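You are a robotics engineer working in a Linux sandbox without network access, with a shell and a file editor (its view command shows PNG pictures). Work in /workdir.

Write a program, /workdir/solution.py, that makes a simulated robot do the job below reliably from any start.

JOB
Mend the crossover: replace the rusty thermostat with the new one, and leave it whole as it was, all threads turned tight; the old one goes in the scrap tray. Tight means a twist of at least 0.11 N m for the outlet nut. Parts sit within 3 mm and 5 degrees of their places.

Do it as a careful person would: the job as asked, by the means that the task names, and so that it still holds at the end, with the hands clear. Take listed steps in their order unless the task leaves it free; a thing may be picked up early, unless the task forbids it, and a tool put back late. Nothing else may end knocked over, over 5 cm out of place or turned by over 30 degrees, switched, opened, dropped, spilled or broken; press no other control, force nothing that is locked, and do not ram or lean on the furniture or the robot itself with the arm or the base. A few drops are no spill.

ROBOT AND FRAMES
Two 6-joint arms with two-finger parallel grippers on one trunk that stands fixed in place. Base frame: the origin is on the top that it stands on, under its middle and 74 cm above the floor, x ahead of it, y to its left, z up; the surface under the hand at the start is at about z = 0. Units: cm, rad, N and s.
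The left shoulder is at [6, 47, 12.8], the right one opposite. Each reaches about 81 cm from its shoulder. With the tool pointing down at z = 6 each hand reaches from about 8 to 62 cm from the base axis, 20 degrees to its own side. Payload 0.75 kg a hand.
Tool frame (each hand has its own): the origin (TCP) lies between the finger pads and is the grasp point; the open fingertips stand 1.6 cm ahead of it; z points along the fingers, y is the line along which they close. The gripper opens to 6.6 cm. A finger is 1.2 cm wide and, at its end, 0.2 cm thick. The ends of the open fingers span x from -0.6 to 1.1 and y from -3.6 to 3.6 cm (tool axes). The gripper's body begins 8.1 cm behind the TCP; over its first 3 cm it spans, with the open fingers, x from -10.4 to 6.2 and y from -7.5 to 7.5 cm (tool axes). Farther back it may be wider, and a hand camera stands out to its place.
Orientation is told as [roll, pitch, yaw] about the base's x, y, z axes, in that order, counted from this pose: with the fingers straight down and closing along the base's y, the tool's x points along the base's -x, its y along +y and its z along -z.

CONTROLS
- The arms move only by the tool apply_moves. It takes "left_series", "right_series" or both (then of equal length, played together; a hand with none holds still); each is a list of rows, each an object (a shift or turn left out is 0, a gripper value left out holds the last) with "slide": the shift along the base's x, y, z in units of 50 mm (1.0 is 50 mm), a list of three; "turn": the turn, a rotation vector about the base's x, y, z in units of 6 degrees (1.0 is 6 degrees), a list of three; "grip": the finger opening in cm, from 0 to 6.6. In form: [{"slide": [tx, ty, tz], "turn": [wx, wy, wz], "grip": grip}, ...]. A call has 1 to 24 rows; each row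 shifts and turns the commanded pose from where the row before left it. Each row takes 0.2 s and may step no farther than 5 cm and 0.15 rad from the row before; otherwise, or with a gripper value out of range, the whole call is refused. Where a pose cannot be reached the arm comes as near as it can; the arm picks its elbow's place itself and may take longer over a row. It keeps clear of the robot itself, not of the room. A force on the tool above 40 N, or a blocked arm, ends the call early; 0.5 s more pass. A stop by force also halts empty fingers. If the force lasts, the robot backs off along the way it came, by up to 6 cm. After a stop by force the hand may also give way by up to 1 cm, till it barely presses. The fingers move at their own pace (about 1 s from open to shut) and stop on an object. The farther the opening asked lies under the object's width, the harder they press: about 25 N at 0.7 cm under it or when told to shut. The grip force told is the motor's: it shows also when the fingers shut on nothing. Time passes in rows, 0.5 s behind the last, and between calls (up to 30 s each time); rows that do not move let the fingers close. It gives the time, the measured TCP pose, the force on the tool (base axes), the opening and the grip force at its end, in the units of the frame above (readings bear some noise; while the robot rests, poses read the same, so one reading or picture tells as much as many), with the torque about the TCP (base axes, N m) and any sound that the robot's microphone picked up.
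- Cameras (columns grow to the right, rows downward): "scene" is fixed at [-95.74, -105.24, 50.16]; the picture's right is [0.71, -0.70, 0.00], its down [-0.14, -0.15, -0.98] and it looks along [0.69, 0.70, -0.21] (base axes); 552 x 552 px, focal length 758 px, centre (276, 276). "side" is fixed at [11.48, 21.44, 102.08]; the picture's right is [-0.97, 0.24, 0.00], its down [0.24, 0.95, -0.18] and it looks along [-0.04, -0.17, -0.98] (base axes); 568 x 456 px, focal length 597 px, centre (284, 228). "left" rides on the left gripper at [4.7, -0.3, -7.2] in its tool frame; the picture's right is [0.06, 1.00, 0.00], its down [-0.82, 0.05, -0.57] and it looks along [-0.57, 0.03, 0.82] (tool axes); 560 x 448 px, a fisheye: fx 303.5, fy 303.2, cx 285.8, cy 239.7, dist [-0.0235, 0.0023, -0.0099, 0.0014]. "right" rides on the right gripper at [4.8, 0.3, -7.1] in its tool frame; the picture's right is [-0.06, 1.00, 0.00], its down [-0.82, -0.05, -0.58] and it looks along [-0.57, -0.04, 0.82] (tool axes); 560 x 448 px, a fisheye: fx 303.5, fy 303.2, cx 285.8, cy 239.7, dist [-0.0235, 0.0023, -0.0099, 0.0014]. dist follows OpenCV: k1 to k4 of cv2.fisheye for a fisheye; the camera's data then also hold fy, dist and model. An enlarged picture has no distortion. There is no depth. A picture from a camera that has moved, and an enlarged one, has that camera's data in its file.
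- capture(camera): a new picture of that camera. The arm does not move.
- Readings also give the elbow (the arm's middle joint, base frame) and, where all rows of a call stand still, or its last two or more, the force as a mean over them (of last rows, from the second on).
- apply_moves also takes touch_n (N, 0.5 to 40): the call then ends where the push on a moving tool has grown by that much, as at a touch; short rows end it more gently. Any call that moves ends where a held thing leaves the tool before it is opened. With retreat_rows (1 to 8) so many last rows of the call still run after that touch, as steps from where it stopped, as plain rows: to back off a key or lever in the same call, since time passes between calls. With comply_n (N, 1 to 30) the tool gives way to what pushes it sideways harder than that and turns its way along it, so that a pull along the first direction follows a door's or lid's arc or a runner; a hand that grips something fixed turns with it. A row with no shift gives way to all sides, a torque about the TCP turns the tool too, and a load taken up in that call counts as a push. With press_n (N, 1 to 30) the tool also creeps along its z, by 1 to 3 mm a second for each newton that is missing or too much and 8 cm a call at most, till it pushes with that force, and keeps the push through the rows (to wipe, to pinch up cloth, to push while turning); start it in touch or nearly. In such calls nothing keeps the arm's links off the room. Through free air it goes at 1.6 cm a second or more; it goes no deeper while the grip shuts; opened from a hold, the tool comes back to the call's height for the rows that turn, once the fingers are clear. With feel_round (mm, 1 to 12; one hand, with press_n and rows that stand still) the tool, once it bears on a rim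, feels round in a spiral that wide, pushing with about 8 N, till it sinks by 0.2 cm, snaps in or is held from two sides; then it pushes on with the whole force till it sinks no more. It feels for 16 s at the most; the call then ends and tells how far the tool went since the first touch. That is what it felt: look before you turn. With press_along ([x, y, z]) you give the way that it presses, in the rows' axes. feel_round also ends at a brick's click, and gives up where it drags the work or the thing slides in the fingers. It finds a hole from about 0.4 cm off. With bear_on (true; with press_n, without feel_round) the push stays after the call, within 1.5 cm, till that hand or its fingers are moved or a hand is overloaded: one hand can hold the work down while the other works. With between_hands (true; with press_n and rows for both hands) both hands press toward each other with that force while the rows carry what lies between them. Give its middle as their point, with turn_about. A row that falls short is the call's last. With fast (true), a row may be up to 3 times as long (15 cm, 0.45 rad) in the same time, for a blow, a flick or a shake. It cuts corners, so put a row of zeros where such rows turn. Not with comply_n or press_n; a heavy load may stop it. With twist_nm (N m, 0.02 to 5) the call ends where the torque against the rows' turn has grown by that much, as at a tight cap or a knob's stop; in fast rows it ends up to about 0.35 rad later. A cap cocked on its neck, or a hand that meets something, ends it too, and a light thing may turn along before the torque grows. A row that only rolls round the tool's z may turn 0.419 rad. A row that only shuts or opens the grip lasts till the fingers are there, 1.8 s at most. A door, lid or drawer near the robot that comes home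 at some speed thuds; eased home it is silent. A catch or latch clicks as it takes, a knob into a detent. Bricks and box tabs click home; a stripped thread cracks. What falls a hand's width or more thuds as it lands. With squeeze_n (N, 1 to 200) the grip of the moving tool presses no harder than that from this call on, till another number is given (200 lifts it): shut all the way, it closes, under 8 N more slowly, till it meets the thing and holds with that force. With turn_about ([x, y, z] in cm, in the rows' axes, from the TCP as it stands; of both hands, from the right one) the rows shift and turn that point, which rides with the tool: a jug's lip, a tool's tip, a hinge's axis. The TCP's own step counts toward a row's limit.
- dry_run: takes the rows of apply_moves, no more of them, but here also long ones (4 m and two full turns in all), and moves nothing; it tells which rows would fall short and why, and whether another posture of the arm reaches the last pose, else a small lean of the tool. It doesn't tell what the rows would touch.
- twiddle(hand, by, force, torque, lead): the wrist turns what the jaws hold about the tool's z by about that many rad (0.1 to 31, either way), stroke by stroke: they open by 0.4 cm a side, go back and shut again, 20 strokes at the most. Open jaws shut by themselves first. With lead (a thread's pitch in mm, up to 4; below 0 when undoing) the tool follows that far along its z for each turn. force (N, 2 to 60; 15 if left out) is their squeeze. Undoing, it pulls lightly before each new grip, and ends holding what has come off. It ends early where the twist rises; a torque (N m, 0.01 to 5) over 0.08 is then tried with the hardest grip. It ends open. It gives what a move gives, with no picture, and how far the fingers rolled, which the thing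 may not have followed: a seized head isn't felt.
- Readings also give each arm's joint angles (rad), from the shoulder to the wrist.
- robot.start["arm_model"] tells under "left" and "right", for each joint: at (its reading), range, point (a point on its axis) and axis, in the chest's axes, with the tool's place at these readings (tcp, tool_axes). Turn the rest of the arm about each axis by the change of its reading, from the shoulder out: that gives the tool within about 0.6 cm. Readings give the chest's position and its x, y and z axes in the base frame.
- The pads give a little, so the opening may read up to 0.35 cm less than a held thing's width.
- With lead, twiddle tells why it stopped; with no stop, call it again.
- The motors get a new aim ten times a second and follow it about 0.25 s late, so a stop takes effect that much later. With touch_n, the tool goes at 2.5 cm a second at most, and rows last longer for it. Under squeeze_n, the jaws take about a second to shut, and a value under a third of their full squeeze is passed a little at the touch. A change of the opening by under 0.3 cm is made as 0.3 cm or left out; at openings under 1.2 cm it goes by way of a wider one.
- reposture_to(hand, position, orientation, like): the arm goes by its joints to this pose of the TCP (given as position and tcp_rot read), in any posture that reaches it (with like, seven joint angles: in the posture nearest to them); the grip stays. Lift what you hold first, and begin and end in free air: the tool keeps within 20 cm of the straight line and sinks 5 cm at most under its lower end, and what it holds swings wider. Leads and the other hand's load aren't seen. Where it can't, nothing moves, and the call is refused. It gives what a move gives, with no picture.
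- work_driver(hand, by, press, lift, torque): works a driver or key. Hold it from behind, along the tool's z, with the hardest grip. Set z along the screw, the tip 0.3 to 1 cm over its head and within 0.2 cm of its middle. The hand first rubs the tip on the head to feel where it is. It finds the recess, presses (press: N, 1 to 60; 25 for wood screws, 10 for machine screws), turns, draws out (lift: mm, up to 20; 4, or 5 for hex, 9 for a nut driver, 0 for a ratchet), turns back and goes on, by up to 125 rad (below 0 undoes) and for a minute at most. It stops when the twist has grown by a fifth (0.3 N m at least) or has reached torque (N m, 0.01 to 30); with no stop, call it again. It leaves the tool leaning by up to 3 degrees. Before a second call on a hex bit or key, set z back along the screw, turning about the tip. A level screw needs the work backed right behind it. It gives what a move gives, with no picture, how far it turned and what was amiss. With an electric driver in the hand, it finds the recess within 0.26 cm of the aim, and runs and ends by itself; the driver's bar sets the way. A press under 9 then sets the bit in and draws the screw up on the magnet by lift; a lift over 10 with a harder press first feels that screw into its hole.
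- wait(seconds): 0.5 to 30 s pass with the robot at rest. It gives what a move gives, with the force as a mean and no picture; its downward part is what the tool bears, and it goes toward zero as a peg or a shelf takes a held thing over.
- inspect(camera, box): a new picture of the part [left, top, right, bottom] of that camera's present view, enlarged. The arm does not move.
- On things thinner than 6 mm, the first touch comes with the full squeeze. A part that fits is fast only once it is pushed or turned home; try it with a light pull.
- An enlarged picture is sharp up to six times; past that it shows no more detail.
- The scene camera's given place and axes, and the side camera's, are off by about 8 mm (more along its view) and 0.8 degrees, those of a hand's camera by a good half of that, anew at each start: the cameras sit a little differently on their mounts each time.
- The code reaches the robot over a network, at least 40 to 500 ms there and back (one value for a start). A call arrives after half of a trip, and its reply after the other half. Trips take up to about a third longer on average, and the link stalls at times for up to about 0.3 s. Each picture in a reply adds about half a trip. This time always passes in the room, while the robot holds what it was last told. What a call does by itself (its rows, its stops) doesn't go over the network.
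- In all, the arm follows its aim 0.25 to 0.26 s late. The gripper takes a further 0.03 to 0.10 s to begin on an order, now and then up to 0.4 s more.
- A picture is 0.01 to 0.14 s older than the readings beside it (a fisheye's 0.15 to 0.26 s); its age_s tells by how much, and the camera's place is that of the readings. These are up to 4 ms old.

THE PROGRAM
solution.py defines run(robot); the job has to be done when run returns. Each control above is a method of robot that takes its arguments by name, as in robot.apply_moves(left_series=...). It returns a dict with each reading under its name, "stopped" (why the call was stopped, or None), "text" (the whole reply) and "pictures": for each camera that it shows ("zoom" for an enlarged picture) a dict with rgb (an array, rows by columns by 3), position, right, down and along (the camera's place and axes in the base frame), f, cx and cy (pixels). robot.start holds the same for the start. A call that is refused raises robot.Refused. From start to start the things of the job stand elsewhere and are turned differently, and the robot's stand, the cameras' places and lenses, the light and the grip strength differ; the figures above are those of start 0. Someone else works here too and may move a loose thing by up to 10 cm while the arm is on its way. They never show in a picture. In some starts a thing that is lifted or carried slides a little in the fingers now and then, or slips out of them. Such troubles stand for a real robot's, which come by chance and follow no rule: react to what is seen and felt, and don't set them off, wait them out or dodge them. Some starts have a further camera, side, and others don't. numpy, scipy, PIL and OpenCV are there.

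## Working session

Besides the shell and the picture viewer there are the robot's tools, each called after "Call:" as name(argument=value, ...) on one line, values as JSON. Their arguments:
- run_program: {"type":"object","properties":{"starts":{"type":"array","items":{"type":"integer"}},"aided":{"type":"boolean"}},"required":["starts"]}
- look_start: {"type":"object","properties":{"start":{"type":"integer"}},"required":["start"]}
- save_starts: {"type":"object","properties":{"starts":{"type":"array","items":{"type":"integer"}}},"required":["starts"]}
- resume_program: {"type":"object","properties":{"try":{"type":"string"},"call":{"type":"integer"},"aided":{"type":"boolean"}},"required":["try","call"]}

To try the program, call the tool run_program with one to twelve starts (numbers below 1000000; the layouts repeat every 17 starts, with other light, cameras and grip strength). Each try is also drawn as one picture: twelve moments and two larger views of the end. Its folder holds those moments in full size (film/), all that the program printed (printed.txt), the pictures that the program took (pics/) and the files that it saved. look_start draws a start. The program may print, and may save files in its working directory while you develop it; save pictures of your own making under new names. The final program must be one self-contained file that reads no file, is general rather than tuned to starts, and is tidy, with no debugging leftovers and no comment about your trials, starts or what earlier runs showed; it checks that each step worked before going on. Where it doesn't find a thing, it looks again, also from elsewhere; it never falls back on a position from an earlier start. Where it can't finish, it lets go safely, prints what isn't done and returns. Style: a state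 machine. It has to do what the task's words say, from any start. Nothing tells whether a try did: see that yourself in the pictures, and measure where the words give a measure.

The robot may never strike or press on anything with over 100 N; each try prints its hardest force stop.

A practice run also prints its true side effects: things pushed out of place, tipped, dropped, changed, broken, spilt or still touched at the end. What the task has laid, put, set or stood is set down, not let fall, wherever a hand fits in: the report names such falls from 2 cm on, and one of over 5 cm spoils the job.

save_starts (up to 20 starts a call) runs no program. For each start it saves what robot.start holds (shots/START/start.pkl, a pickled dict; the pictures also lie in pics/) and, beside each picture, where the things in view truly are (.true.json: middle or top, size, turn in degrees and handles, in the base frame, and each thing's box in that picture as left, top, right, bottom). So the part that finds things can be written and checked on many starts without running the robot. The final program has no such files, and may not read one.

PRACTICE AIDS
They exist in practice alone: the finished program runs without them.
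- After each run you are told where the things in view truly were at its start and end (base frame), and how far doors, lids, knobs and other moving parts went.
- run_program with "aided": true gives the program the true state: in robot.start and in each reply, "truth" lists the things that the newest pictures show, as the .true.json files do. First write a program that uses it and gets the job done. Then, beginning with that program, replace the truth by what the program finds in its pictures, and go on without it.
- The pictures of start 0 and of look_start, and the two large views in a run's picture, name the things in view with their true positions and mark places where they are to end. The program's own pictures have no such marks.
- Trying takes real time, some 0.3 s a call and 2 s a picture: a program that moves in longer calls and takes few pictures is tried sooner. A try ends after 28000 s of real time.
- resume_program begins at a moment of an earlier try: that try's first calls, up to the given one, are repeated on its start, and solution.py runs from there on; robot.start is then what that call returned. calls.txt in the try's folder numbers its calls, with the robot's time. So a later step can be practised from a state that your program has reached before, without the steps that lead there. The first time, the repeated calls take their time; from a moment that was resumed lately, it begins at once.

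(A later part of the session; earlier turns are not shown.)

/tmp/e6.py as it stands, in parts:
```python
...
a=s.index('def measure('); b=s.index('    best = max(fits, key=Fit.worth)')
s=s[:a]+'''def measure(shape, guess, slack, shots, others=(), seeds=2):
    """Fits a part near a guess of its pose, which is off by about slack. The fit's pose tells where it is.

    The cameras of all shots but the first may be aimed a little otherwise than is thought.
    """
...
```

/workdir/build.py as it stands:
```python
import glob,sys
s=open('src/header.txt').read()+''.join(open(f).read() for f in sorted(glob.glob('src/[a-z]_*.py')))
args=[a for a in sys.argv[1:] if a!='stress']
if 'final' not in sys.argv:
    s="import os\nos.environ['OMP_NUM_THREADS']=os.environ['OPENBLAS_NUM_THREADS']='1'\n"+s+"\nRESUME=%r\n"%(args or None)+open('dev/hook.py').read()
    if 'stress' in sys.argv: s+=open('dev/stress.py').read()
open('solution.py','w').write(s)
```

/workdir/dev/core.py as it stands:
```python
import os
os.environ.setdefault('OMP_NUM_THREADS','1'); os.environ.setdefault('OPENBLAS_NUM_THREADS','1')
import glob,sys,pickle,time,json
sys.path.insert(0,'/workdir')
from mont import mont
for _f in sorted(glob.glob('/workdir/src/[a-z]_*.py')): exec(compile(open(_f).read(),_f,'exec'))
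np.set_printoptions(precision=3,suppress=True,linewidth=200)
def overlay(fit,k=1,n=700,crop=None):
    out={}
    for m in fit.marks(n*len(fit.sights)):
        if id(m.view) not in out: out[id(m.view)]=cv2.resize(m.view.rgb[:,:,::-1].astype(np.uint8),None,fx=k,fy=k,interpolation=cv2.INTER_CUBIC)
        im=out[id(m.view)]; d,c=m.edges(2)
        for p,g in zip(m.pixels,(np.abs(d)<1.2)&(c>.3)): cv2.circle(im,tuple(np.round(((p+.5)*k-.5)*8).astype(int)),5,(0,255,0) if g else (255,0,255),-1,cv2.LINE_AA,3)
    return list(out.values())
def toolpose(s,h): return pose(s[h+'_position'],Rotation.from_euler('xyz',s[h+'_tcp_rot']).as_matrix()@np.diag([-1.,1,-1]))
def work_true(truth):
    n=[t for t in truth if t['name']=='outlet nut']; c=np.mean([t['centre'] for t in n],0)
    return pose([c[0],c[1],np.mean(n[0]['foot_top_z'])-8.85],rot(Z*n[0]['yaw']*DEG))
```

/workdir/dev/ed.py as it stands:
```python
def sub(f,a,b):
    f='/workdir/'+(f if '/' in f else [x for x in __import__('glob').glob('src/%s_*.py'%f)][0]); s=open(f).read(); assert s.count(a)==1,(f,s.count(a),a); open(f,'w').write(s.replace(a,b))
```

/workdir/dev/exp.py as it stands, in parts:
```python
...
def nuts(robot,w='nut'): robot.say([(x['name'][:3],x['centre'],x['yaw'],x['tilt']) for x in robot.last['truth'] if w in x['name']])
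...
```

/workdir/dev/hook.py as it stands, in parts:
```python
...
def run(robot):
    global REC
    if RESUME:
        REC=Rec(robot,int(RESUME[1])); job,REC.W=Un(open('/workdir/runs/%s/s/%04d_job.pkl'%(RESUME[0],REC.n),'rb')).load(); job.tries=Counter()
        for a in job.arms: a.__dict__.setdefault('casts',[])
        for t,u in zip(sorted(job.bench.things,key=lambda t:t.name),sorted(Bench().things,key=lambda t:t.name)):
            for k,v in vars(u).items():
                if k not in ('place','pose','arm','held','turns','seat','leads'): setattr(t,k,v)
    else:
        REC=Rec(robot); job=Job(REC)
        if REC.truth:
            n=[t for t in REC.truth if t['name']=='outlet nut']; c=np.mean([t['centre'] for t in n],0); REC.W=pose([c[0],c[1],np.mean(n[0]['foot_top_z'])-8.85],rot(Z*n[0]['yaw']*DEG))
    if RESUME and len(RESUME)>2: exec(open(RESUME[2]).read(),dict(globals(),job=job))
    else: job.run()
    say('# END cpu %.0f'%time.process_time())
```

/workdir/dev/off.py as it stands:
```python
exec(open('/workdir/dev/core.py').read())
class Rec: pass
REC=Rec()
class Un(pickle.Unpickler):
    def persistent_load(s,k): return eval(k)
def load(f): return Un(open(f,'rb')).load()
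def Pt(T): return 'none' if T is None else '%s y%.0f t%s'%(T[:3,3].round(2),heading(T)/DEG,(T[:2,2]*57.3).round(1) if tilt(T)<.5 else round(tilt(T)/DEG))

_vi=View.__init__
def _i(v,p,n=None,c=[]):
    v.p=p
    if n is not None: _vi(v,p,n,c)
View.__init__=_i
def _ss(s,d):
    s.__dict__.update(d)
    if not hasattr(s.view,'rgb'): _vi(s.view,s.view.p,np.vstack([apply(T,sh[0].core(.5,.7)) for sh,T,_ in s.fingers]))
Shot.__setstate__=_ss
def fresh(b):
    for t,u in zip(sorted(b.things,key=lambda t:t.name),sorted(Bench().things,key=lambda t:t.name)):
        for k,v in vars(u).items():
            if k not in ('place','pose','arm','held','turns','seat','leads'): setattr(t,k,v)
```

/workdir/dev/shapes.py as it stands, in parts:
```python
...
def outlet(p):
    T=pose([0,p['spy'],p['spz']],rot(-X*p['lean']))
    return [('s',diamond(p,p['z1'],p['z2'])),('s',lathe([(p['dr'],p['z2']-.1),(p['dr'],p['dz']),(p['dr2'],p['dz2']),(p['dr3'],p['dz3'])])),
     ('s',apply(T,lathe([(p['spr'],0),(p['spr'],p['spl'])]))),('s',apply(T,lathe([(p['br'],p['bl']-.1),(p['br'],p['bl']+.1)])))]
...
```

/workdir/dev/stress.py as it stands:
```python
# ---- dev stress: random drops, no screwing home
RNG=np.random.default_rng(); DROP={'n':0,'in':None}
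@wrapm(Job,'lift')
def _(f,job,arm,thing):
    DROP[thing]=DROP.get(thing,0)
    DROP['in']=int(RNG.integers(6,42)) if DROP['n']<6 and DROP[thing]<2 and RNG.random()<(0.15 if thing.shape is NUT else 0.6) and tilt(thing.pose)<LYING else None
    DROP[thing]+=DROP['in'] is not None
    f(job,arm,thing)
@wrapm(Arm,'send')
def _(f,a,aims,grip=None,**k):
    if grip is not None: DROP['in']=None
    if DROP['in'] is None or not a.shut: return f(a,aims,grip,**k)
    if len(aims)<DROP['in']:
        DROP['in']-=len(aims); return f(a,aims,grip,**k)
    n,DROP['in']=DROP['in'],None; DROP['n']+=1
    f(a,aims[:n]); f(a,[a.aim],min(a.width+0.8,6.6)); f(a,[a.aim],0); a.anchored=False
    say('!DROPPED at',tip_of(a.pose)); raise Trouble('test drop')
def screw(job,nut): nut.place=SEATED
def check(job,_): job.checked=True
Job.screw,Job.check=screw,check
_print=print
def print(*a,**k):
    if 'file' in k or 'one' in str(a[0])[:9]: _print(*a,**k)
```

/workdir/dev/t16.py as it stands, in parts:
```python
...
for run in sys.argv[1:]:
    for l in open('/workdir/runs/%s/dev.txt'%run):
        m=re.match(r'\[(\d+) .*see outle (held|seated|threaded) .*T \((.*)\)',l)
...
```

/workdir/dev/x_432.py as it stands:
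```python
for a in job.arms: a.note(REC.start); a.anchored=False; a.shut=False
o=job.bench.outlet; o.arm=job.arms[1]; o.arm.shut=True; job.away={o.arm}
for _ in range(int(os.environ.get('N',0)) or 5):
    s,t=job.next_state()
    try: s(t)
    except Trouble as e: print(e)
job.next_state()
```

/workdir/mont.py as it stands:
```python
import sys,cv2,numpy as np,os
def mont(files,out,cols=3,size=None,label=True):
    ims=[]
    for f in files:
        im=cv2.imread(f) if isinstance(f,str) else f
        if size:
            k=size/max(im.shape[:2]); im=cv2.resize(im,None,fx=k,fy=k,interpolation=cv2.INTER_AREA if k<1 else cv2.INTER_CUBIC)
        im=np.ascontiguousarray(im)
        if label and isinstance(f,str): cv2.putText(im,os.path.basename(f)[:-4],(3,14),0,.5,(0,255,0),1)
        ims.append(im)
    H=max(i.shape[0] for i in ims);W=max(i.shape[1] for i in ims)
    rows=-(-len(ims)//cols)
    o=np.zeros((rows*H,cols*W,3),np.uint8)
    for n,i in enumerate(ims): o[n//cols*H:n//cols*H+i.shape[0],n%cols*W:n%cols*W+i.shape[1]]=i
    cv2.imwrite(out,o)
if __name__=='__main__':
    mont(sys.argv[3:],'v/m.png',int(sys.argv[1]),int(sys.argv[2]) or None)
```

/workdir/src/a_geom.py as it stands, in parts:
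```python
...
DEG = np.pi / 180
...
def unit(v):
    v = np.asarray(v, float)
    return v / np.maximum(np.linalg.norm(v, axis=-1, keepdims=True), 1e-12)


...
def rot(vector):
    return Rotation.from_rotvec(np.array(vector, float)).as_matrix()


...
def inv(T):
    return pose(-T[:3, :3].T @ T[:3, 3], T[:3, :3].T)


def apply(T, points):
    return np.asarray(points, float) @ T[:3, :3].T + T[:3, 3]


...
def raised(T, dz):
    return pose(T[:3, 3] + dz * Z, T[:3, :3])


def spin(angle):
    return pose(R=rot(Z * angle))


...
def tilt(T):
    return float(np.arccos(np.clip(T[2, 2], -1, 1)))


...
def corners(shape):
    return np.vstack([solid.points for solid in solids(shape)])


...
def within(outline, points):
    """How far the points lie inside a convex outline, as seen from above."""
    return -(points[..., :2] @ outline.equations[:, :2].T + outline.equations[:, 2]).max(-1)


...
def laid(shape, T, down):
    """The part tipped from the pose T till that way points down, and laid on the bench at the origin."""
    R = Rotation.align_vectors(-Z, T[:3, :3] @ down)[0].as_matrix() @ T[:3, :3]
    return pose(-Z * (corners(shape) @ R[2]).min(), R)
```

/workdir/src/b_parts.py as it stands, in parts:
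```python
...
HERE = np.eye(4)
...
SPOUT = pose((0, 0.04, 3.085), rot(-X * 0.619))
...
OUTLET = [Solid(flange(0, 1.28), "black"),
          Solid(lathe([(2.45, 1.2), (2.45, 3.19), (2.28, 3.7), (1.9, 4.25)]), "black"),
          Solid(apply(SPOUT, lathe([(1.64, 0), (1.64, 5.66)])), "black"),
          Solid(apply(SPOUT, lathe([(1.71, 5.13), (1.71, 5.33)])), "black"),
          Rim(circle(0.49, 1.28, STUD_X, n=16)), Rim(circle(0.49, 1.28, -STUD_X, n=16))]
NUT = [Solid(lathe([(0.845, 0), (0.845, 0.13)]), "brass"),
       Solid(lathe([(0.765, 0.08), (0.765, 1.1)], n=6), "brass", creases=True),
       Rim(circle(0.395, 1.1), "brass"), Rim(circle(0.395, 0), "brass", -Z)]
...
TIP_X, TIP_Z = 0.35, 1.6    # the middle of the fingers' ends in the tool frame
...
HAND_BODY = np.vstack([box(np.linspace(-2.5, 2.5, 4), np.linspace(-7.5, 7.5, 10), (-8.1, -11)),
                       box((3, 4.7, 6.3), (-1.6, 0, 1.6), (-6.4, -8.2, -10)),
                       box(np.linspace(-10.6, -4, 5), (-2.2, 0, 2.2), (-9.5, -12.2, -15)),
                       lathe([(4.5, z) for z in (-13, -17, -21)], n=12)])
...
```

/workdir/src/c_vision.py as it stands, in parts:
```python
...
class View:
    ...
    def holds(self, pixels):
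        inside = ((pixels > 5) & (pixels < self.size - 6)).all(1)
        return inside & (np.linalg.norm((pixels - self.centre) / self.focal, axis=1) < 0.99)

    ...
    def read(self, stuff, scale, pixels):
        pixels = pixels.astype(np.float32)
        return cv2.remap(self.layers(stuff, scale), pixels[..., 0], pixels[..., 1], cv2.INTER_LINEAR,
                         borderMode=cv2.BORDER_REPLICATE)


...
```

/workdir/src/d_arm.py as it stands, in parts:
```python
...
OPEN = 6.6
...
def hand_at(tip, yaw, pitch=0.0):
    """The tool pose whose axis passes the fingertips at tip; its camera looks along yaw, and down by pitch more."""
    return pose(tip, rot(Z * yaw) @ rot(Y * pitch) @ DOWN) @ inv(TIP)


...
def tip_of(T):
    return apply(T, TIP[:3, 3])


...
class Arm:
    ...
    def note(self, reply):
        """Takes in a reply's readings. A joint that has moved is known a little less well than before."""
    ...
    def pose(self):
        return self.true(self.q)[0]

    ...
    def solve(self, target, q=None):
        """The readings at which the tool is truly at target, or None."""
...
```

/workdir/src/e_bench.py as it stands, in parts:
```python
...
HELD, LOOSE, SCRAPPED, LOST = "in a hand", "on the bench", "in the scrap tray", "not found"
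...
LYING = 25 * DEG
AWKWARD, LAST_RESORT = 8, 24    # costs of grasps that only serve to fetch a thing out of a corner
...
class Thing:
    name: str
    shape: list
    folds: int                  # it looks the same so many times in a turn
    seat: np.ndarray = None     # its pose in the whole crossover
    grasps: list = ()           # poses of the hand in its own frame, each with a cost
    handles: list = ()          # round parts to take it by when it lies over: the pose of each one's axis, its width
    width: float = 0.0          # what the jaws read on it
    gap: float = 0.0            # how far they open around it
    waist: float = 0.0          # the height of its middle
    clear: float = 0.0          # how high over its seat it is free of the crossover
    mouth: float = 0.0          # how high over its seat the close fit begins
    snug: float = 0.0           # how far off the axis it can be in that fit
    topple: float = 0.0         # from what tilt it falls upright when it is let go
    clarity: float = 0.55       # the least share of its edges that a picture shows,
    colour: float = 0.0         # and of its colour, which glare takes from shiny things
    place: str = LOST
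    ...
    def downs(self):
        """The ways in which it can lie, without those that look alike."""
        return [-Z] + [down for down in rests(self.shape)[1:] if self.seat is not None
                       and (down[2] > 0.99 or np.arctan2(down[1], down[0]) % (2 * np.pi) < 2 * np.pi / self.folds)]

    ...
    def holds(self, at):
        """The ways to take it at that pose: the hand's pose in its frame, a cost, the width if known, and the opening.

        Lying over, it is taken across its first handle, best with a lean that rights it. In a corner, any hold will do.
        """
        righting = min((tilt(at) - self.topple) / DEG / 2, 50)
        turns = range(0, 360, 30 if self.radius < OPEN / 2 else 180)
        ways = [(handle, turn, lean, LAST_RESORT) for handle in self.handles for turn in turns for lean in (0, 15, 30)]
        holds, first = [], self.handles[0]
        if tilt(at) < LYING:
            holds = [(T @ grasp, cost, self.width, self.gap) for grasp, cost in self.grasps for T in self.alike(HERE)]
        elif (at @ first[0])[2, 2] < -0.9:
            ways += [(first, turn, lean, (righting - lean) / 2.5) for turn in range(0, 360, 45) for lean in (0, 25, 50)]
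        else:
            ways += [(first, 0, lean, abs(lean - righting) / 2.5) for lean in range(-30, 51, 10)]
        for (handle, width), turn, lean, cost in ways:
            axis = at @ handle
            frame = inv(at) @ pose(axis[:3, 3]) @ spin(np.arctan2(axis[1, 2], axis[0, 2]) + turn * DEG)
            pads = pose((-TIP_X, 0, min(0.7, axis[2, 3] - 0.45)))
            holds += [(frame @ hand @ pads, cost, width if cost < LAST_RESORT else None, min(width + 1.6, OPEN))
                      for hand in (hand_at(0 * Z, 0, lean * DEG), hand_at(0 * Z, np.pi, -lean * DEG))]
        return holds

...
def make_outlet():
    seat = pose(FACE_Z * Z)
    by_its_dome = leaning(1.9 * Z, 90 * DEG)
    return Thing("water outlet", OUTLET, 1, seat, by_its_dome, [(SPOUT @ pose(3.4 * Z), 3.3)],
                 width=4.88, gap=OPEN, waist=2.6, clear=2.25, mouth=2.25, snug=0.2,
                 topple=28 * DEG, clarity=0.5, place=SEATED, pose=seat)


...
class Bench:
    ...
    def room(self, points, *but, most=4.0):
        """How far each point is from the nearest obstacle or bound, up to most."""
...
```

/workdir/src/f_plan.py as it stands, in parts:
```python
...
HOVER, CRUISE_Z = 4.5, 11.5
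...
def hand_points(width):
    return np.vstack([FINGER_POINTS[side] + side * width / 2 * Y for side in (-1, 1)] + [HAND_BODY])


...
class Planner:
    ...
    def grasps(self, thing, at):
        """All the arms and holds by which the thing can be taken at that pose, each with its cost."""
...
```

```bash
cd /workdir && python3 mont.py 2 0 runs/061_start432/pics/44[48]_right.png && cat > dev/t26.py <<'EOF'
exec(open('/workdir/dev/off.py').read())
job,W=load('runs/061_start432/s/0377_job.pkl'); b=job.bench; fresh(b); o=b.outlet; P=job.plan
print(Pt(b.mast.pose), 'handle',apply(o.pose,o.handles[0][0][:3,3]), 'in mast frame',apply(inv(b.mast.pose)@o.pose,o.handles[0][0][:3,3]),apply(inv(b.mast.pose)@o.pose,[[5.6,0,.6],[-5.6,0,.6],[0,0,2.2]]))
for g,c,w,gap in o.holds(o.pose):
    T=o.pose@g; loc=hand_points(gap); r=b.room(apply(T,loc),o)
    hs=np.linspace(HOVER,max(22-T[2,3],HOVER),4); hr=b.room(np.vstack([apply(raised(T,h),HAND_BODY) for h in hs]),o).min()
    print('%.0f'%c,T[:3,2].round(2),'room %.1f at'%r.min(),loc[r.argmin()].round(1),'head %.1f'%hr,[a.solve(T) is not None for a in job.arms])
EOF
python3 dev/t26.py
```

```text
[ -3.86 -17.78   0.27] y95 t[-0.  0.] handle [  1.255 -22.116   1.955] in mast frame [-4.742 -4.734  1.687] [[ -6.769 -11.426   5.445]
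 [  2.744  -7.329   1.186]
 [ -2.856  -8.391   2.38 ]]
24 [-0.  0. -1.] room -2.4 at [-3.  -6.1 -5. ] head -2.0 [True, True]
24 [-0.  0. -1.] room -1.9 at [ 2.6  6.1 -5.5] head -2.0 [True, True]
24 [ 0.23  0.13 -0.97] room -2.9 at [-0.2 -6.1 -4.6] head -1.9 [True, True]
24 [ 0.23  0.13 -0.97] room -2.0 at [-0.2  6.1 -4.6] head -1.9 [True, True]
24 [ 0.44  0.25 -0.87] room -2.2 at [-0.2 -6.1 -4.6] head -2.1 [True, True]
24 [ 0.44  0.25 -0.87] room -2.7 at [-0.2  6.1 -4.6] head -2.0 [True, True]
24 [-0.  0. -1.] room -1.9 at [ 2.6  6.1 -5.5] head -2.0 [True, True]
24 [-0.  0. -1.] room -2.4 at [-3.  -6.1 -5. ] head -2.0 [True, True]
24 [-0.23 -0.13 -0.97] room -1.6 at [ 2.6  6.1 -5.5] head -1.2 [True, True]
24 [-0.23 -0.13 -0.97] room -1.7 at [-3.  -6.1 -5. ] head -2.0 [True, True]
24 [-0.44 -0.25 -0.87] room -1.2 at [1.  3.  0.8] head 0.5 [False, True]
24 [-0.44 -0.25 -0.87] room -1.3 at [-0.5 -3.   0.8] head -2.0 [False, True]
32 [-0.44 -0.25 -0.87] room -1.3 at [-0.5 -3.   0.8] head -2.0 [False, True]
32 [-0.44 -0.25 -0.87] room -1.2 at [1.  3.  0.8] head 0.5 [False, True]
28 [-0.3  -0.17 -0.94] room -1.6 at [-3.  -6.1 -5. ] head -2.1 [True, True]
28 [-0.3  -0.17 -0.94] room -1.3 at [1.  3.  0.8] head -0.9 [True, True]
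24 [-0.15 -0.09 -0.98] room -1.9 at [-3.  -6.1 -5. ] head -1.8 [True, True]
24 [-0.15 -0.09 -0.98] room -1.6 at [ 2.6  6.1 -5.5] head -1.8 [True, True]
20 [-0.  0. -1.] room -2.4 at [-3.  -6.1 -5. ] head -2.0 [True, True]
20 [-0.  0. -1.] room -1.9 at [ 2.6  6.1 -5.5] head -2.0 [True, True]
16 [ 0.15  0.09 -0.98] room -2.5 at [-0.2 -6.1 -4.6] head -1.8 [True, True]
16 [ 0.15  0.09 -0.98] room -2.3 at [ 2.6  6.1 -5.5] head -1.8 [True, True]
12 [ 0.3   0.17 -0.94] room -2.7 at [-0.2 -6.1 -4.6] head -1.8 [True, True]
12 [ 0.3   0.17 -0.94] room -2.5 at [-0.2  6.1 -4.6] head -2.0 [True, True]
8 [ 0.44  0.25 -0.87] room -2.2 at [-0.2 -6.1 -4.6] head -2.1 [True, True]
8 [ 0.44  0.25 -0.87] room -2.7 at [-0.2  6.1 -4.6] head -2.0 [True, True]
4 [ 0.56  0.32 -0.77] room -1.9 at [ 2.6 -6.1 -5.5] head -2.0 [True, True]
4 [ 0.56  0.32 -0.77] room -2.2 at [-0.2  6.1 -4.6] head -2.0 [True, True]
0 [ 0.67  0.38 -0.64] room -2.3 at [ 2.6 -6.1 -5.5] head -2.1 [True, False]
0 [ 0.67  0.38 -0.64] room -2.0 at [-3.   6.1 -5. ] head -1.8 [True, False]
```

View /workdir/v/m.png

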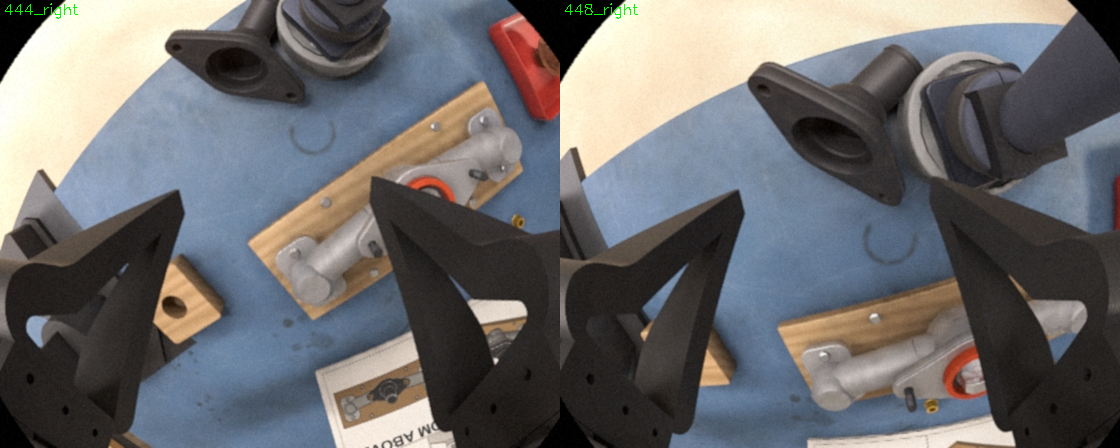

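```bash
cd /workdir && cat > dev/t27.py <<'EOF'
exec(open('/workdir/dev/off.py').read())
rng=np.random.default_rng(1)
names=sys.argv[1].split(','); N=int(sys.argv[2])
for run in sys.argv[3:]:
    log=open('runs/%s/dev.txt'%run).read().split('\n'); n=[int(l[1:].split()[0]) for l in log if '# fit water' in l][0]
    job,W=load('runs/%s/s/%04d_job.pkl'%(run,n)); b=job.bench; fresh(b); P=job.plan
    b.outlet.place=LOST
    for name in names:
        t=b.nuts[0] if name=='nut' else getattr(b,name); keep=t.place,t.pose; t.place=LOOSE; bad=[]; k=0; last=0
        while k<N:
            down=t.downs[rng.integers(len(t.downs))]
            T=pose(np.r_[rng.uniform(-24,24,2),0])@spin(rng.uniform(0,7))@laid(t.shape,HERE,down)
            pts=lambda T:apply(T,corners(t.shape))
            if b.room(pts(T),t).min()<0: continue
            v=unit(np.r_[rng.normal(size=2),0])*.2
            for _ in range(25):
                if b.room(pts(pose(v)@T),t).min()<0: break
                T=pose(v)@T
            if within(b.top,T[None,:3,3])[0]<-1: continue
            k+=1; t.pose=T; g=P.grasps(t,T)
            if not g: bad.append((apply(inv(b.mast.pose),t.middle)[:2].round().astype(int).tolist(),round(tilt(T)/DEG)))
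            elif g[0][0]>=LAST_RESORT: last+=1
        print(run,name,'bad',len(bad),'last',last,'of',N,str(bad).replace(' ',''),flush=True); t.place,t.pose=keep
EOF
ls -d runs/05[0-2]* | tr '\n' ' '; time (python3 dev/t27.py outlet,nut,new,ring 120 060_start432 > v/a.txt & python3 dev/t27.py outlet,nut,new,ring 120 $(basename runs/*_start315) > v/b.txt; wait); cat v/a.txt v/b.txt
```

```text
runs/050_start307 runs/050_start308 runs/050_start309 runs/050_start310 runs/050_start311 runs/050_start312 runs/050_start313 runs/051_start314 runs/051_start315 runs/051_start316 runs/051_start317 runs/051_start318 runs/051_start319 runs/051_start320 runs/052_start321 runs/052_start322 runs/052_start323 runs/052_start324 runs/052_start325 runs/052_start326 runs/052_start327 060_start432 outlet bad 3 last 10 of 120 [([-7,-27],82),([-3,-10],82),([28,-28],127)]
060_start432 nut bad 2 last 13 of 120 [([5,-3],101),([39,-31],101)]
060_start432 new bad 1 last 11 of 120 [([-7,3],59)]
060_start432 ring bad 0 last 23 of 120 []
051_start315 outlet bad 0 last 5 of 120 []
051_start315 nut bad 3 last 8 of 120 [([-6,-1],101),([7,1],0),([-5,-6],0)]
051_start315 new bad 1 last 10 of 120 [([-6,-5],0)]
051_start315 ring bad 4 last 12 of 120 [([15,0],0),([13,-3],0),([-4,5],90),([-7,7],90)]
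real	6m1.401s
user	11m50.608s
sys	0m0.163s
```

```bash
cd /workdir && python3 - <<'EOF'
exec(open('dev/ed.py').read())
sub('e','''    width: float = 0.0          # what the jaws read on it
''','''    pinches: list = ()          # poses of the hand on its thin parts, each with the opening for it
    width: float = 0.0          # what the jaws read on it
''')
sub('e','''        holds, first = [], self.handles[0]
        if tilt(at) < LYING:
            holds = [(T @ grasp,''','''        holds = [(pinch, LAST_RESORT, None, gap) for pinch, gap in self.pinches if (at @ pinch)[2, 2] < -0.8]
        first = self.handles[0]
        if tilt(at) < LYING:
            holds += [(T @ grasp,''')
sub('e','''    return Thing("water outlet", OUTLET, 1, seat, by_its_dome, [(SPOUT @ pose(3.4 * Z), 3.3)],
''','''    by_an_ear = [(spin(ear) @ pose((4.6, 0, 0.64), rot(X * cant * DEG)) @ hand_at(0 * Z, 0, lean * DEG)
                  @ spin(turn) @ pose((-TIP_X, 0, 0.4)), 5.0)
                 for ear in (0, np.pi) for cant in (78, 102) for lean in range(0, -181, -20) for turn in (0, np.pi)]
    return Thing("water outlet", OUTLET, 1, seat, by_its_dome, [(SPOUT @ pose(3.4 * Z), 3.3)], by_an_ear,
''')
EOF
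cat >> dev/t26.py <<'EOF'
print([p[0][:3,2].round(1).tolist() for p in o.pinches[:20:2]])
for c,a,g,w,gap in P.grasps(o,o.pose): print(round(c,1),a.name,tip_of(o.pose@g),(o.pose@g)[:3,2])
EOF
python3 dev/t26.py | tail -n +1 | grep -v '^[0-9]* \[' ; sed -n '/def laid/,/^def /p;/def rests/,/^def /p' src/a_geom.py
```

```text
[ -3.86 -17.78   0.27] y95 t[-0.  0.] handle [  1.255 -22.116   1.955] in mast frame [-4.742 -4.734  1.687] [[ -6.769 -11.426   5.445]
[[0.0, 1.0, -0.2], [0.3, 0.9, -0.2], [0.6, 0.7, -0.2], [0.9, 0.5, -0.1], [1.0, 0.2, -0.0], [1.0, -0.2, 0.0], [0.9, -0.5, 0.1], [0.6, -0.7, 0.2], [0.3, -0.9, 0.2], [0.0, -1.0, 0.2]]
def rests(shape):
    """The ways, in its own frame, that can point down when a part lies still; its foot comes first."""
    hull = ConvexHull(corners(shape))
    volumes = [ConvexHull(solid.points).volume for solid in solids(shape)]
    middle = np.average([solid.middle for solid in solids(shape)], 0, volumes)
    ways, heights = hull.equations[:, :3], -hull.equations @ np.r_[middle, 1]
    found = [-Z]
    for k in np.argsort(heights):
        lowest_near = heights[ways @ ways[k] > np.cos(14 * DEG)].min()
        if heights[k] < lowest_near + 0.02 and max(found @ ways[k]) < np.cos(40 * DEG):
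            leaning = unit(ways[k] + 0.2 * np.cross(ways[k], unit(box((-1, 0, 1), (-1, 0, 1), (-1, 1)))))
            if ((hull.points - middle) @ leaning.T).max(0).min() > heights[k] - 0.02:
                found.append(ways[k])
    return found


def laid(shape, T, down):
def laid(shape, T, down):
    """The part tipped from the pose T till that way points down, and laid on the bench at the origin."""
    R = Rotation.align_vectors(-Z, T[:3, :3] @ down)[0].as_matrix() @ T[:3, :3]
    return pose(-Z * (corners(shape) @ R[2]).min(), R)
```

```bash
cd /workdir && python3 - <<'EOF'
exec(open('dev/ed.py').read())
sub('e','''    by_an_ear = [(spin(ear) @ pose((4.6, 0, 0.64), rot(X * cant * DEG)) @ hand_at(0 * Z, 0, lean * DEG)
                  @ spin(turn) @ pose((-TIP_X, 0, 0.4)), 5.0)
                 for ear in (0, np.pi) for cant in (78, 102) for lean in range(0, -181, -20) for turn in (0, np.pi)]
''','''    edges = [spin(ear) @ pose((4.6, 0, 0.64)) @ spin(way * DEG) for ear in (0, np.pi) for way in range(0, 181, 20)]
    by_an_ear = [(edge @ pose(0 * Z, rot(X * cant * DEG)) @ hand_at(-0.4 * Z, yaw) @ pose(-TIP_X * X), 5.0)
                 for edge in edges for cant in (78, 102) for yaw in (0, np.pi)]
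''')
EOF
python3 dev/t26.py | (head -14; echo; tail -8)
```

```text
[ -3.86 -17.78   0.27] y95 t[-0.  0.] handle [  1.255 -22.116   1.955] in mast frame [-4.742 -4.734  1.687] [[ -6.769 -11.426   5.445]
 [  2.744  -7.329   1.186]
 [ -2.856  -8.391   2.38 ]]
24 [ 0.13  0.42 -0.9 ] room -3.9 at [  4.    2.3 -21. ] head -3.9 [True, True]
24 [ 0.13  0.42 -0.9 ] room -6.2 at [-10.6  -2.2 -15. ] head -6.2 [True, True]
24 [ 0.38  0.19 -0.91] room -1.9 at [ -7.3   0.  -15. ] head -1.9 [True, True]
24 [ 0.38  0.19 -0.91] room -3.5 at [-10.6  -2.2 -15. ] head -3.5 [True, True]
24 [ 0.56 -0.08 -0.82] room -1.8 at [ -5.6   2.2 -12.2] head -2.0 [True, True]
24 [ 0.56 -0.08 -0.82] room -0.9 at [  4.   -2.3 -13. ] head -1.9 [True, True]
24 [ 0.56 -0.08 -0.82] room -2.4 at [ 0.8  4.2 -8.1] head -1.7 [True, True]
24 [ 0.56 -0.08 -0.82] room -2.1 at [-0.8 -4.2 -8.1] head -1.8 [True, True]
24 [-0.  0. -1.] room -2.4 at [-3.  -6.1 -5. ] head -2.0 [True, True]
24 [-0.  0. -1.] room -1.9 at [ 2.6  6.1 -5.5] head -2.0 [True, True]
24 [ 0.23  0.13 -0.97] room -2.9 at [-0.2 -6.1 -4.6] head -1.9 [True, True]
```

```bash
cd /workdir && python3 - <<'EOF'
exec(open('dev/ed.py').read())
sub('e','''    pinches: list = ()          # poses of the hand on its thin parts, each with the opening for it
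''','')
sub('e','''        holds = [(pinch, LAST_RESORT, None, gap) for pinch, gap in self.pinches if (at @ pinch)[2, 2] < -0.8]
        first = self.handles[0]
        if tilt(at) < LYING:
            holds += [(T @ grasp,''','''        holds, first = [], self.handles[0]
        if tilt(at) < LYING:
            holds = [(T @ grasp,''')
sub('e','''    edges = [spin(ear) @ pose((4.6, 0, 0.64)) @ spin(way * DEG) for ear in (0, np.pi) for way in range(0, 181, 20)]
    by_an_ear = [(edge @ pose(0 * Z, rot(X * cant * DEG)) @ hand_at(-0.4 * Z, yaw) @ pose(-TIP_X * X), 5.0)
                 for edge in edges for cant in (78, 102) for yaw in (0, np.pi)]
    return Thing("water outlet", OUTLET, 1, seat, by_its_dome, [(SPOUT @ pose(3.4 * Z), 3.3)], by_an_ear,
''','''    spout_and_ears = [SPOUT @ pose(3.4 * Z)] + [pose((x, 0, 0.64), rot(Y * 90 * DEG)) for x in (-4.8, 4.8)]
    return Thing("water outlet", OUTLET, 1, seat, by_its_dome, [(axis, 3.3) for axis in spout_and_ears],
''')
sub('e','# round parts to take it by when it lies over: the pose','# parts to take it by when it lies over: the pose')
EOF
sed -i '/o.pinches/d' dev/t26.py; python3 dev/t26.py | grep 'left\|right'; sed -i 's/or 5)/or 8)/' dev/x_432.py; python3 build.py 060_start432 359 /workdir/dev/x_432.py
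```

```text
33.6 right [  7.555 -22.642   4.688] [-0.  0. -1.]
33.6 right [  7.555 -22.642   4.688] [-0.  0. -1.]
```

Call:
resume_program(try="059_start432", call=383, aided=true)

```text
start 432: the program ran to its end; ended at 973 s after 57 calls; force stops 0; side effects: none; picture: runs/062_start432/film.png
truly, at the start (base frame, cm): new thermostat middle [27.7, -18.8, 2.2], turned 71.0 degrees; water outlet middle [17.9, -5.3, 11.3], turned -95.0 degrees; outlet nut middle [17.8, 0.3, 8.8], turned -95.0 degrees; outlet nut middle [16.9, -10.8, 8.8], turned -95.0 degrees; scrap top [16.3, 24.0, 0.4], turned -95.0 degrees; thermostat leaflet middle [45.0, -9.4, 13.3], turned -104.0 degrees; thermostat holder middle [10.7, -31.8, 1.6], turned -95.0 degrees; scrap tray middle [16.3, 24.0, 1.7], turned -95.0 degrees
truly, at the end (base frame, cm): new thermostat middle [17.4, -5.2, 6.6], turned 84.0 degrees; outlet seal middle [17.4, -5.3, 7.4], turned 135.0 degrees; water outlet middle [-2.8, -16.6, 1.9], turned -27.0 degrees; outlet nut middle [31.4, 6.5, 0.5], turned 144.0 degrees; outlet nut middle [29.1, -10.0, 0.5], turned -96.0 degrees; rusty thermostat middle [16.4, 23.9, 2.8], turned -94.0 degrees; scrap top [16.3, 23.9, 0.4], turned -95.0 degrees; thermostat holder middle [10.7, -31.8, 1.6], turned -95.0 degrees; scrap tray middle [16.3, 23.9, 1.7], turned -95.0 degrees; thermostat leaflet middle [45.0, -9.4, 13.3], turned -104.0 degrees
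no hand can get at the water outlet
the spots for the water outlet were taken
```

```bash
cd /workdir && grep -v ' loc ' runs/062_start432/dev.txt | sed 's/  */ /g' | cut -c1-150
```

```text
[359 769] # recover left 0 cpu 0
[361 771] # recover right 0 cpu 0
[364 774] # search water outlet 0 cpu 0
[370 788] find water True [ 5.96 -18.57 4.08] y-62 t125 13s | T (3.3 -21.1 -6.1) y-61 t125
[370 788] # take water outlet 0 cpu 15
[370 788] !TROUBLE Trouble('no hand can get at the water outlet') ['take', 'grasp', 'best']
[370 788] # search water outlet 0 cpu 16
[377 820] find water True [ 6.02 -18.68 3.97] y-62 t126 15s | T (3.3 -21.1 -6.1) y-61 t125
[377 820] # take water outlet 0 cpu 32
[384 856] see water loose [ 6.03 -18.77 4.02] y-62 t125 m0.77 l0.88 | T (3.3 -21.1 -6.1) y-61 t125
[387 859] see water loose [ 6.05 -18.83 4.03] y-62 t125 m0.73 l0.85 | T (3.3 -21.1 -6.1) y-61 t125
[388 861] align 0 [-0.06 0.01 -0.08]
[389 862] grip r 2.46 32.9 tip [ 7.79 -23.11 4.72]
[391 865] ! UNSEEN water held [ 5.97 -19.03 6.33] y-62 t124 m0.33 l0.67 H[-4.59 -0.59 0.66] | T (3.0 -22.0 -1.4) y-59 t89
[391 865] see water held [ 6.53 -18.8 5.67] y-64 t102 m0.62 l0.77 H[-4.39 -1. 1.44] | T (3.0 -22.0 -1.4) y-59 t89
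[391 865] # park water outlet 0 cpu 35
[394 887] see water held [ 6.96 -14.3 8.4 ] y76 t127 m0.58 l0.89 H[-3.9 -1.03 1.66] | T (11.3 -13.4 -2.1) y76 t115
[398 908] see water held [32.38 18.82 8.42] y-44 t127 m0.71 l1.06 H[-3.45 -1.06 1.85] | T (30.3 15.3 -2.1) y-45 t115
[401 929] see water held [ 19.92 -17.09 8.55] y-134 t127 m0.78 l1.33 H[-3.41 -1.06 1.74] | T (16.1 -15.0 -2.2) y-135 t115
[401 929] !TROUBLE Trouble('the spots for the water outlet were taken') ['park']
[401 929] # park water outlet 0 cpu 71
[405 947] see water held [27.06 10.85 8.22] y-72 t118 m0.67 l0.95 H[-3.37 -1.05 1.61] | T (22.7 9.7 1.1) y-71 t108
[408 960] see water held [ 9.15 -16.99 8.2 ] y48 t117 m0.69 l1.12 H[-3.35 -1.08 1.64] | T (12.5 -19.8 1.0) y49 t108
[412 969] sink 0.45 [ 0.05 0.05 -0.22] F [1 1 2] [ 1 -2 4]
[416 972] see water loose [ 9.97 -16.93 4.03] y67 t125 m0.83 l1.02 | T (13.1 -19.2 -6.0) y68 t125
[416 972] # END cpu 86
```

```bash
cd /workdir && python3 - <<'EOF'
exec(open('dev/ed.py').read())
sub('e','''        turns = range(0, 360, 30 if self.radius < OPEN / 2 else 180)
''','''        turns = range(0, 360, 30) if self.radius < OPEN / 2 else (0, 180, 25, -25, 155, -155)
''')
EOF
cat > dev/x_432.py <<'EOF'
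for a in job.arms: a.note(REC.start); a.anchored=False; a.shut=False
o=job.bench.outlet; o.arm=job.arms[1]; o.arm.shut=True; job.away={o.arm}
job.run()
EOF
python3 dev/t26.py | grep 'left\|right'; python3 build.py 060_start432 359 /workdir/dev/x_432.py
```

```text
29.9 right [  7.754 -23.603   4.957] [ 0.027 -0.499 -0.866]
29.9 right [  7.722 -22.997   4.607] [ 0.027 -0.499 -0.866]
30.2 right [  7.711 -22.794   4.622] [ 0.014 -0.258 -0.966]
30.3 right [  7.701 -22.601   4.688] [-0.  0. -1.]
30.3 right [  7.701 -22.601   4.688] [-0.  0. -1.]
30.6 right [  3.507 -15.088   0.953] [-0.4    0.301 -0.866]
31.1 left [  7.722 -22.997   4.607] [ 0.027 -0.499 -0.866]
31.1 left [  7.754 -23.603   4.957] [ 0.027 -0.499 -0.866]
33.4 right [  7.747 -23.469   4.803] [ 0.014 -0.258 -0.966]
33.6 right [  7.555 -22.642   4.688] [-0.  0. -1.]
33.6 right [  7.555 -22.642   4.688] [-0.  0. -1.]
36.0 right [  3.022 -14.724   1.303] [-0.4    0.301 -0.866]
92.9 right [  1.208 -22.119   1.173] [-0.498 -0.039 -0.866]
```

Call:
resume_program(try="059_start432", call=383, aided=true)

```text
start 432: the program ran to its end; ended at 1558 s after 409 calls; force stops 0; side effects: none; picture: runs/063_start432/film.png
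truly, at the start (base frame, cm): new thermostat middle [27.7, -18.8, 2.2], turned 71.0 degrees; water outlet middle [17.9, -5.3, 11.3], turned -95.0 degrees; outlet nut middle [17.8, 0.3, 8.8], turned -95.0 degrees; outlet nut middle [16.9, -10.8, 8.8], turned -95.0 degrees; scrap top [16.3, 24.0, 0.4], turned -95.0 degrees; thermostat leaflet middle [45.0, -9.4, 13.3], turned -104.0 degrees; thermostat holder middle [10.7, -31.8, 1.6], turned -95.0 degrees; scrap tray middle [16.3, 24.0, 1.7], turned -95.0 degrees
truly, at the end (base frame, cm): new thermostat middle [17.4, -5.2, 6.6], turned 84.0 degrees; outlet seal middle [17.4, -5.3, 7.4], turned 135.0 degrees; water outlet middle [18.0, -5.2, 11.3], turned -95.0 degrees; outlet nut middle [17.8, 0.3, 8.8], turned 13.0 degrees; outlet nut middle [16.9, -10.8, 8.8], turned 135.0 degrees; rusty thermostat middle [16.4, 23.9, 2.8], turned -94.0 degrees; scrap top [16.3, 23.9, 0.4], turned -95.0 degrees; thermostat holder middle [11.0, -32.4, 1.6], turned -92.0 degrees; scrap tray middle [16.3, 23.9, 1.7], turned -95.0 degrees; thermostat leaflet middle [45.0, -9.4, 13.3], turned -104.0 degrees
park: the water outlet is not where it was
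park: the water outlet is not where it was
Done: the new thermostat is in, both nuts are tight, the old one is in the tray.
```

```bash
cd /workdir && grep 'water\|grip' runs/063_start432/dev.txt | sed 's/  */ /g' | cut -c1-130 | head -50
```

```text
[364 774] # search water outlet 1 cpu 0
[370 788] find water True [ 5.91 -18.63 4.09] y-62 t125 11s | T (3.3 -21.1 -6.1) y-61 t125
[370 788] # take water outlet 1 cpu 13
[374 806] see water loose [ 5.94 -18.79 4.04] y-62 t126 m0.83 l1.18 | T (3.3 -21.1 -6.1) y-61 t125
[376 809] see water loose [ 5.96 -18.81 4.04] y-62 t126 m0.91 l1.24 | T (3.3 -21.1 -6.1) y-61 t125
[382 820] grip r 3.75 32.7 tip [ 8.17 -23.75 4.67]
[385 824] ! UNSEEN water held [ 6.65 -18.56 5.76] y-64 t129 m0.29 l0.46 H[-4.79 1.75 -1.93] | T (5.6 -18.8 -4.9) y-95 t111
[385 824] see water held [ 7.03 -18.32 7.26] y-68 t143 m0.65 l0.91 H[-4.39 1.21 -3.46] | T (5.6 -18.8 -4.9) y-95 t111
[385 824] # park water outlet 1 cpu 15
[387 856] ! UNSEEN water held [ 19. -14.68 12.84] y-90 t164 m0.48 l0.67 H[-4.39 1.21 -3.46] | T (20.4 -13.9 1.7) y-137 t130
[387 856] ! UNSEEN water held [ 18.72 -14.65 13. ] y-90 t159 m0.50 l0.58 H[-4.39 1.21 -3.46] | T (20.4 -13.9 1.7) y-137 t130
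[387 856] ! UNSEEN water held [ 18.84 -14.66 12.91] y-90 t158 m0.51 l0.59 H[-4.39 1.21 -3.46] | T (20.4 -13.9 1.7) y-137 t130
[409 899] ! UNSEEN water loose [ 20.13 -14.33 7.97] y-88 t150 m0.33 l0.50 | T (23.4 -13.1 -4.0) y-134 t126
[409 899] find water False [array([ 21., -15., 8.]), array([ 21., -15., 8.])] 0s | T (23.4 -13.1 -4.0) y-134 t126
[409 899] !TROUBLE Trouble('the water outlet is not where it was') ['park', 'set_down', 'let_go', 'confirm']
[409 899] # search water outlet 1 cpu 43
[418 920] find water True [ 27.19 -14.73 4.18] y-135 t126 11s | T (23.8 -12.4 -6.1) y-134 t125
[418 920] # take water outlet 2 cpu 55
[422 942] see water loose [ 27.1 -14.69 4.12] y-135 t126 m0.83 l1.09 | T (23.8 -12.4 -6.1) y-134 t125
[425 945] see water loose [ 27.06 -14.7 4.1 ] y-135 t126 m0.81 l1.07 | T (23.8 -12.4 -6.1) y-134 t125
[427 948] grip r 1.29 33.1 tip [ 23.13 -17.88 4.86]
[429 950] ! UNSEEN water held [ 26.97 -14.31 6.7 ] y-138 t126 m0.16 l0.35 H[5.02 0.52 0.78] | T (23.9 -11.4 0.7) y-134 t89
[429 950] see water held [ 26.9 -14.8 6.22] y-135 t91 m0.65 l1.01 H[4.93 0.59 1.18] | T (23.9 -11.4 0.7) y-134 t89
[429 950] # park water outlet 2 cpu 59
[432 971] see water held [ 6.83 -14.82 7.99] y73 t110 m0.92 l1.15 H[4.89 0.62 1.24] | T (10.9 -16.1 1.2) y73 t110
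[435 985] see water held [ 9.08 -13.88 8.17] y73 t111 m0.91 l1.19 H[4.89 0.62 1.25] | T (13.2 -15.1 1.2) y73 t111
[446 1004] ! UNSEEN water loose [ 11.17 -15.6 4.89] y91 t135 m0.36 l0.59 | T (14.4 -16.1 -6.1) y92 t125
[446 1004] find water True [ 10.67 -17.04 3.95] y91 t125 9s | T (14.4 -16.1 -6.1) y92 t125
[446 1004] !TROUBLE Trouble('the water outlet is not where it was') ['park', 'set_down', 'let_go', 'confirm']
[446 1004] # take water outlet 3 cpu 87
[450 1021] see water loose [ 10.62 -17. 3.88] y91 t125 m0.68 l0.83 | T (14.4 -16.0 -6.1) y92 t125
[452 1023] see water loose [ 10.62 -17. 3.87] y91 t125 m0.69 l0.80 | T (14.4 -16.0 -6.1) y92 t125
[454 1028] grip r 3.2 32.9 tip [ 15.77 -16.19 1.59]
[457 1031] see water held [ 10.52 -17.04 6.59] y91 t126 m0.74 l0.87 H[-5.72 0.6 0.5 ] | T (14.3 -16.1 -3.5) y91 t125
[457 1031] # park water outlet 3 cpu 89
[460 1040] see water held [ 14.86 -13.87 5.95] y7 t[ -4.3 -25.8] m0.80 l0.96 H[-5.68 0.65 0.63] | T (14.6 -15.2 3.4) y8 t28
[468 1051] see water loose [ 14.53 -14.46 0.04] y13 t[0.1 0.5] m0.72 l0.76 | T (14.6 -13.7 -0.0) y14 t0
[468 1051] # take water outlet 4 cpu 90
[472 1059] see water loose [ 14.61 -14.52 0.07] y13 t[-0. 0.6] m0.79 l0.98 | T (14.6 -13.7 -0.0) y14 t0
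[475 1062] see water loose [ 14.63 -14.52 0.09] y13 t[0. 0.6] m0.76 l0.93 | T (14.6 -13.7 -0.0) y14 t0
[478 1068] grip r 4.88 32.9 tip [ 14.57 -14.19 1.96]
[480 1070] see water held [ 14.47 -14.42 2.52] y13 t[0.2 0.3] m0.77 l1.06 H[0.28 0.01 1.89] | T (14.5 -13.6 2.4) y14 t0
[480 1070] # fit water outlet 1 cpu 91
[482 1077] see water held [-0. 0.03 10.18] y-0 t[-0.4 1.8] m0.76 l1.13 H[0.36 0.01 2.24] | T (-0.0 0.8 10.0) y0 t2
[485 1080] see water held [-0.08 0.05 9.77] y-0 t[-0.1 -0. ] m0.75 l1.09 H[0.36 0.01 2.25] | T (-0.1 0.6 9.8) y0 t0
[490 1088] see water held [-0.08 -0. 8.69] y-0 t[-1.3 0.3] m0.76 l1.13 H[0.36 0.01 2.24] | T (-0.1 0.6 8.6) y0 t1
[496 1097] see water askew [-0.08 0.06 6.93] y0 t[-0. -0.7] m0.79 l1.07 | T (-0.1 0.6 7.0) y0 t0
[505 1113] grip r 1.2 33.0 tip [ 3.7 12.07 0.23]
[532 1169] grip r 1.2 32.6 tip [5.61 0.02 9.45]
[537 1178] grip r 1.2 33.2 tip [5.64 0.03 9.39]
```

```bash
cd /workdir && python3 - <<'EOF'
exec(open('dev/ed.py').read())
sub('e','''        ways = [(handle, turn, lean, LAST_RESORT) for handle in self.handles for turn in turns for lean in (0, 15, 30)]
''','''        ways = [(handle, turn, lean, LAST_RESORT + lean / 30)
                for handle in self.handles for turn in turns for lean in (0, 15, 30)]
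''')
sub('dev/stress.py',"DROP[thing]<2 and RNG.random()<(0.15 if thing.shape is NUT else 0.6)","DROP[thing]<(3 if thing.shape is OUTLET else 1) and RNG.random()<(0.9 if thing.shape is OUTLET else 0.15)")
EOF
python3 build.py stress
```

```text
(no output)
```

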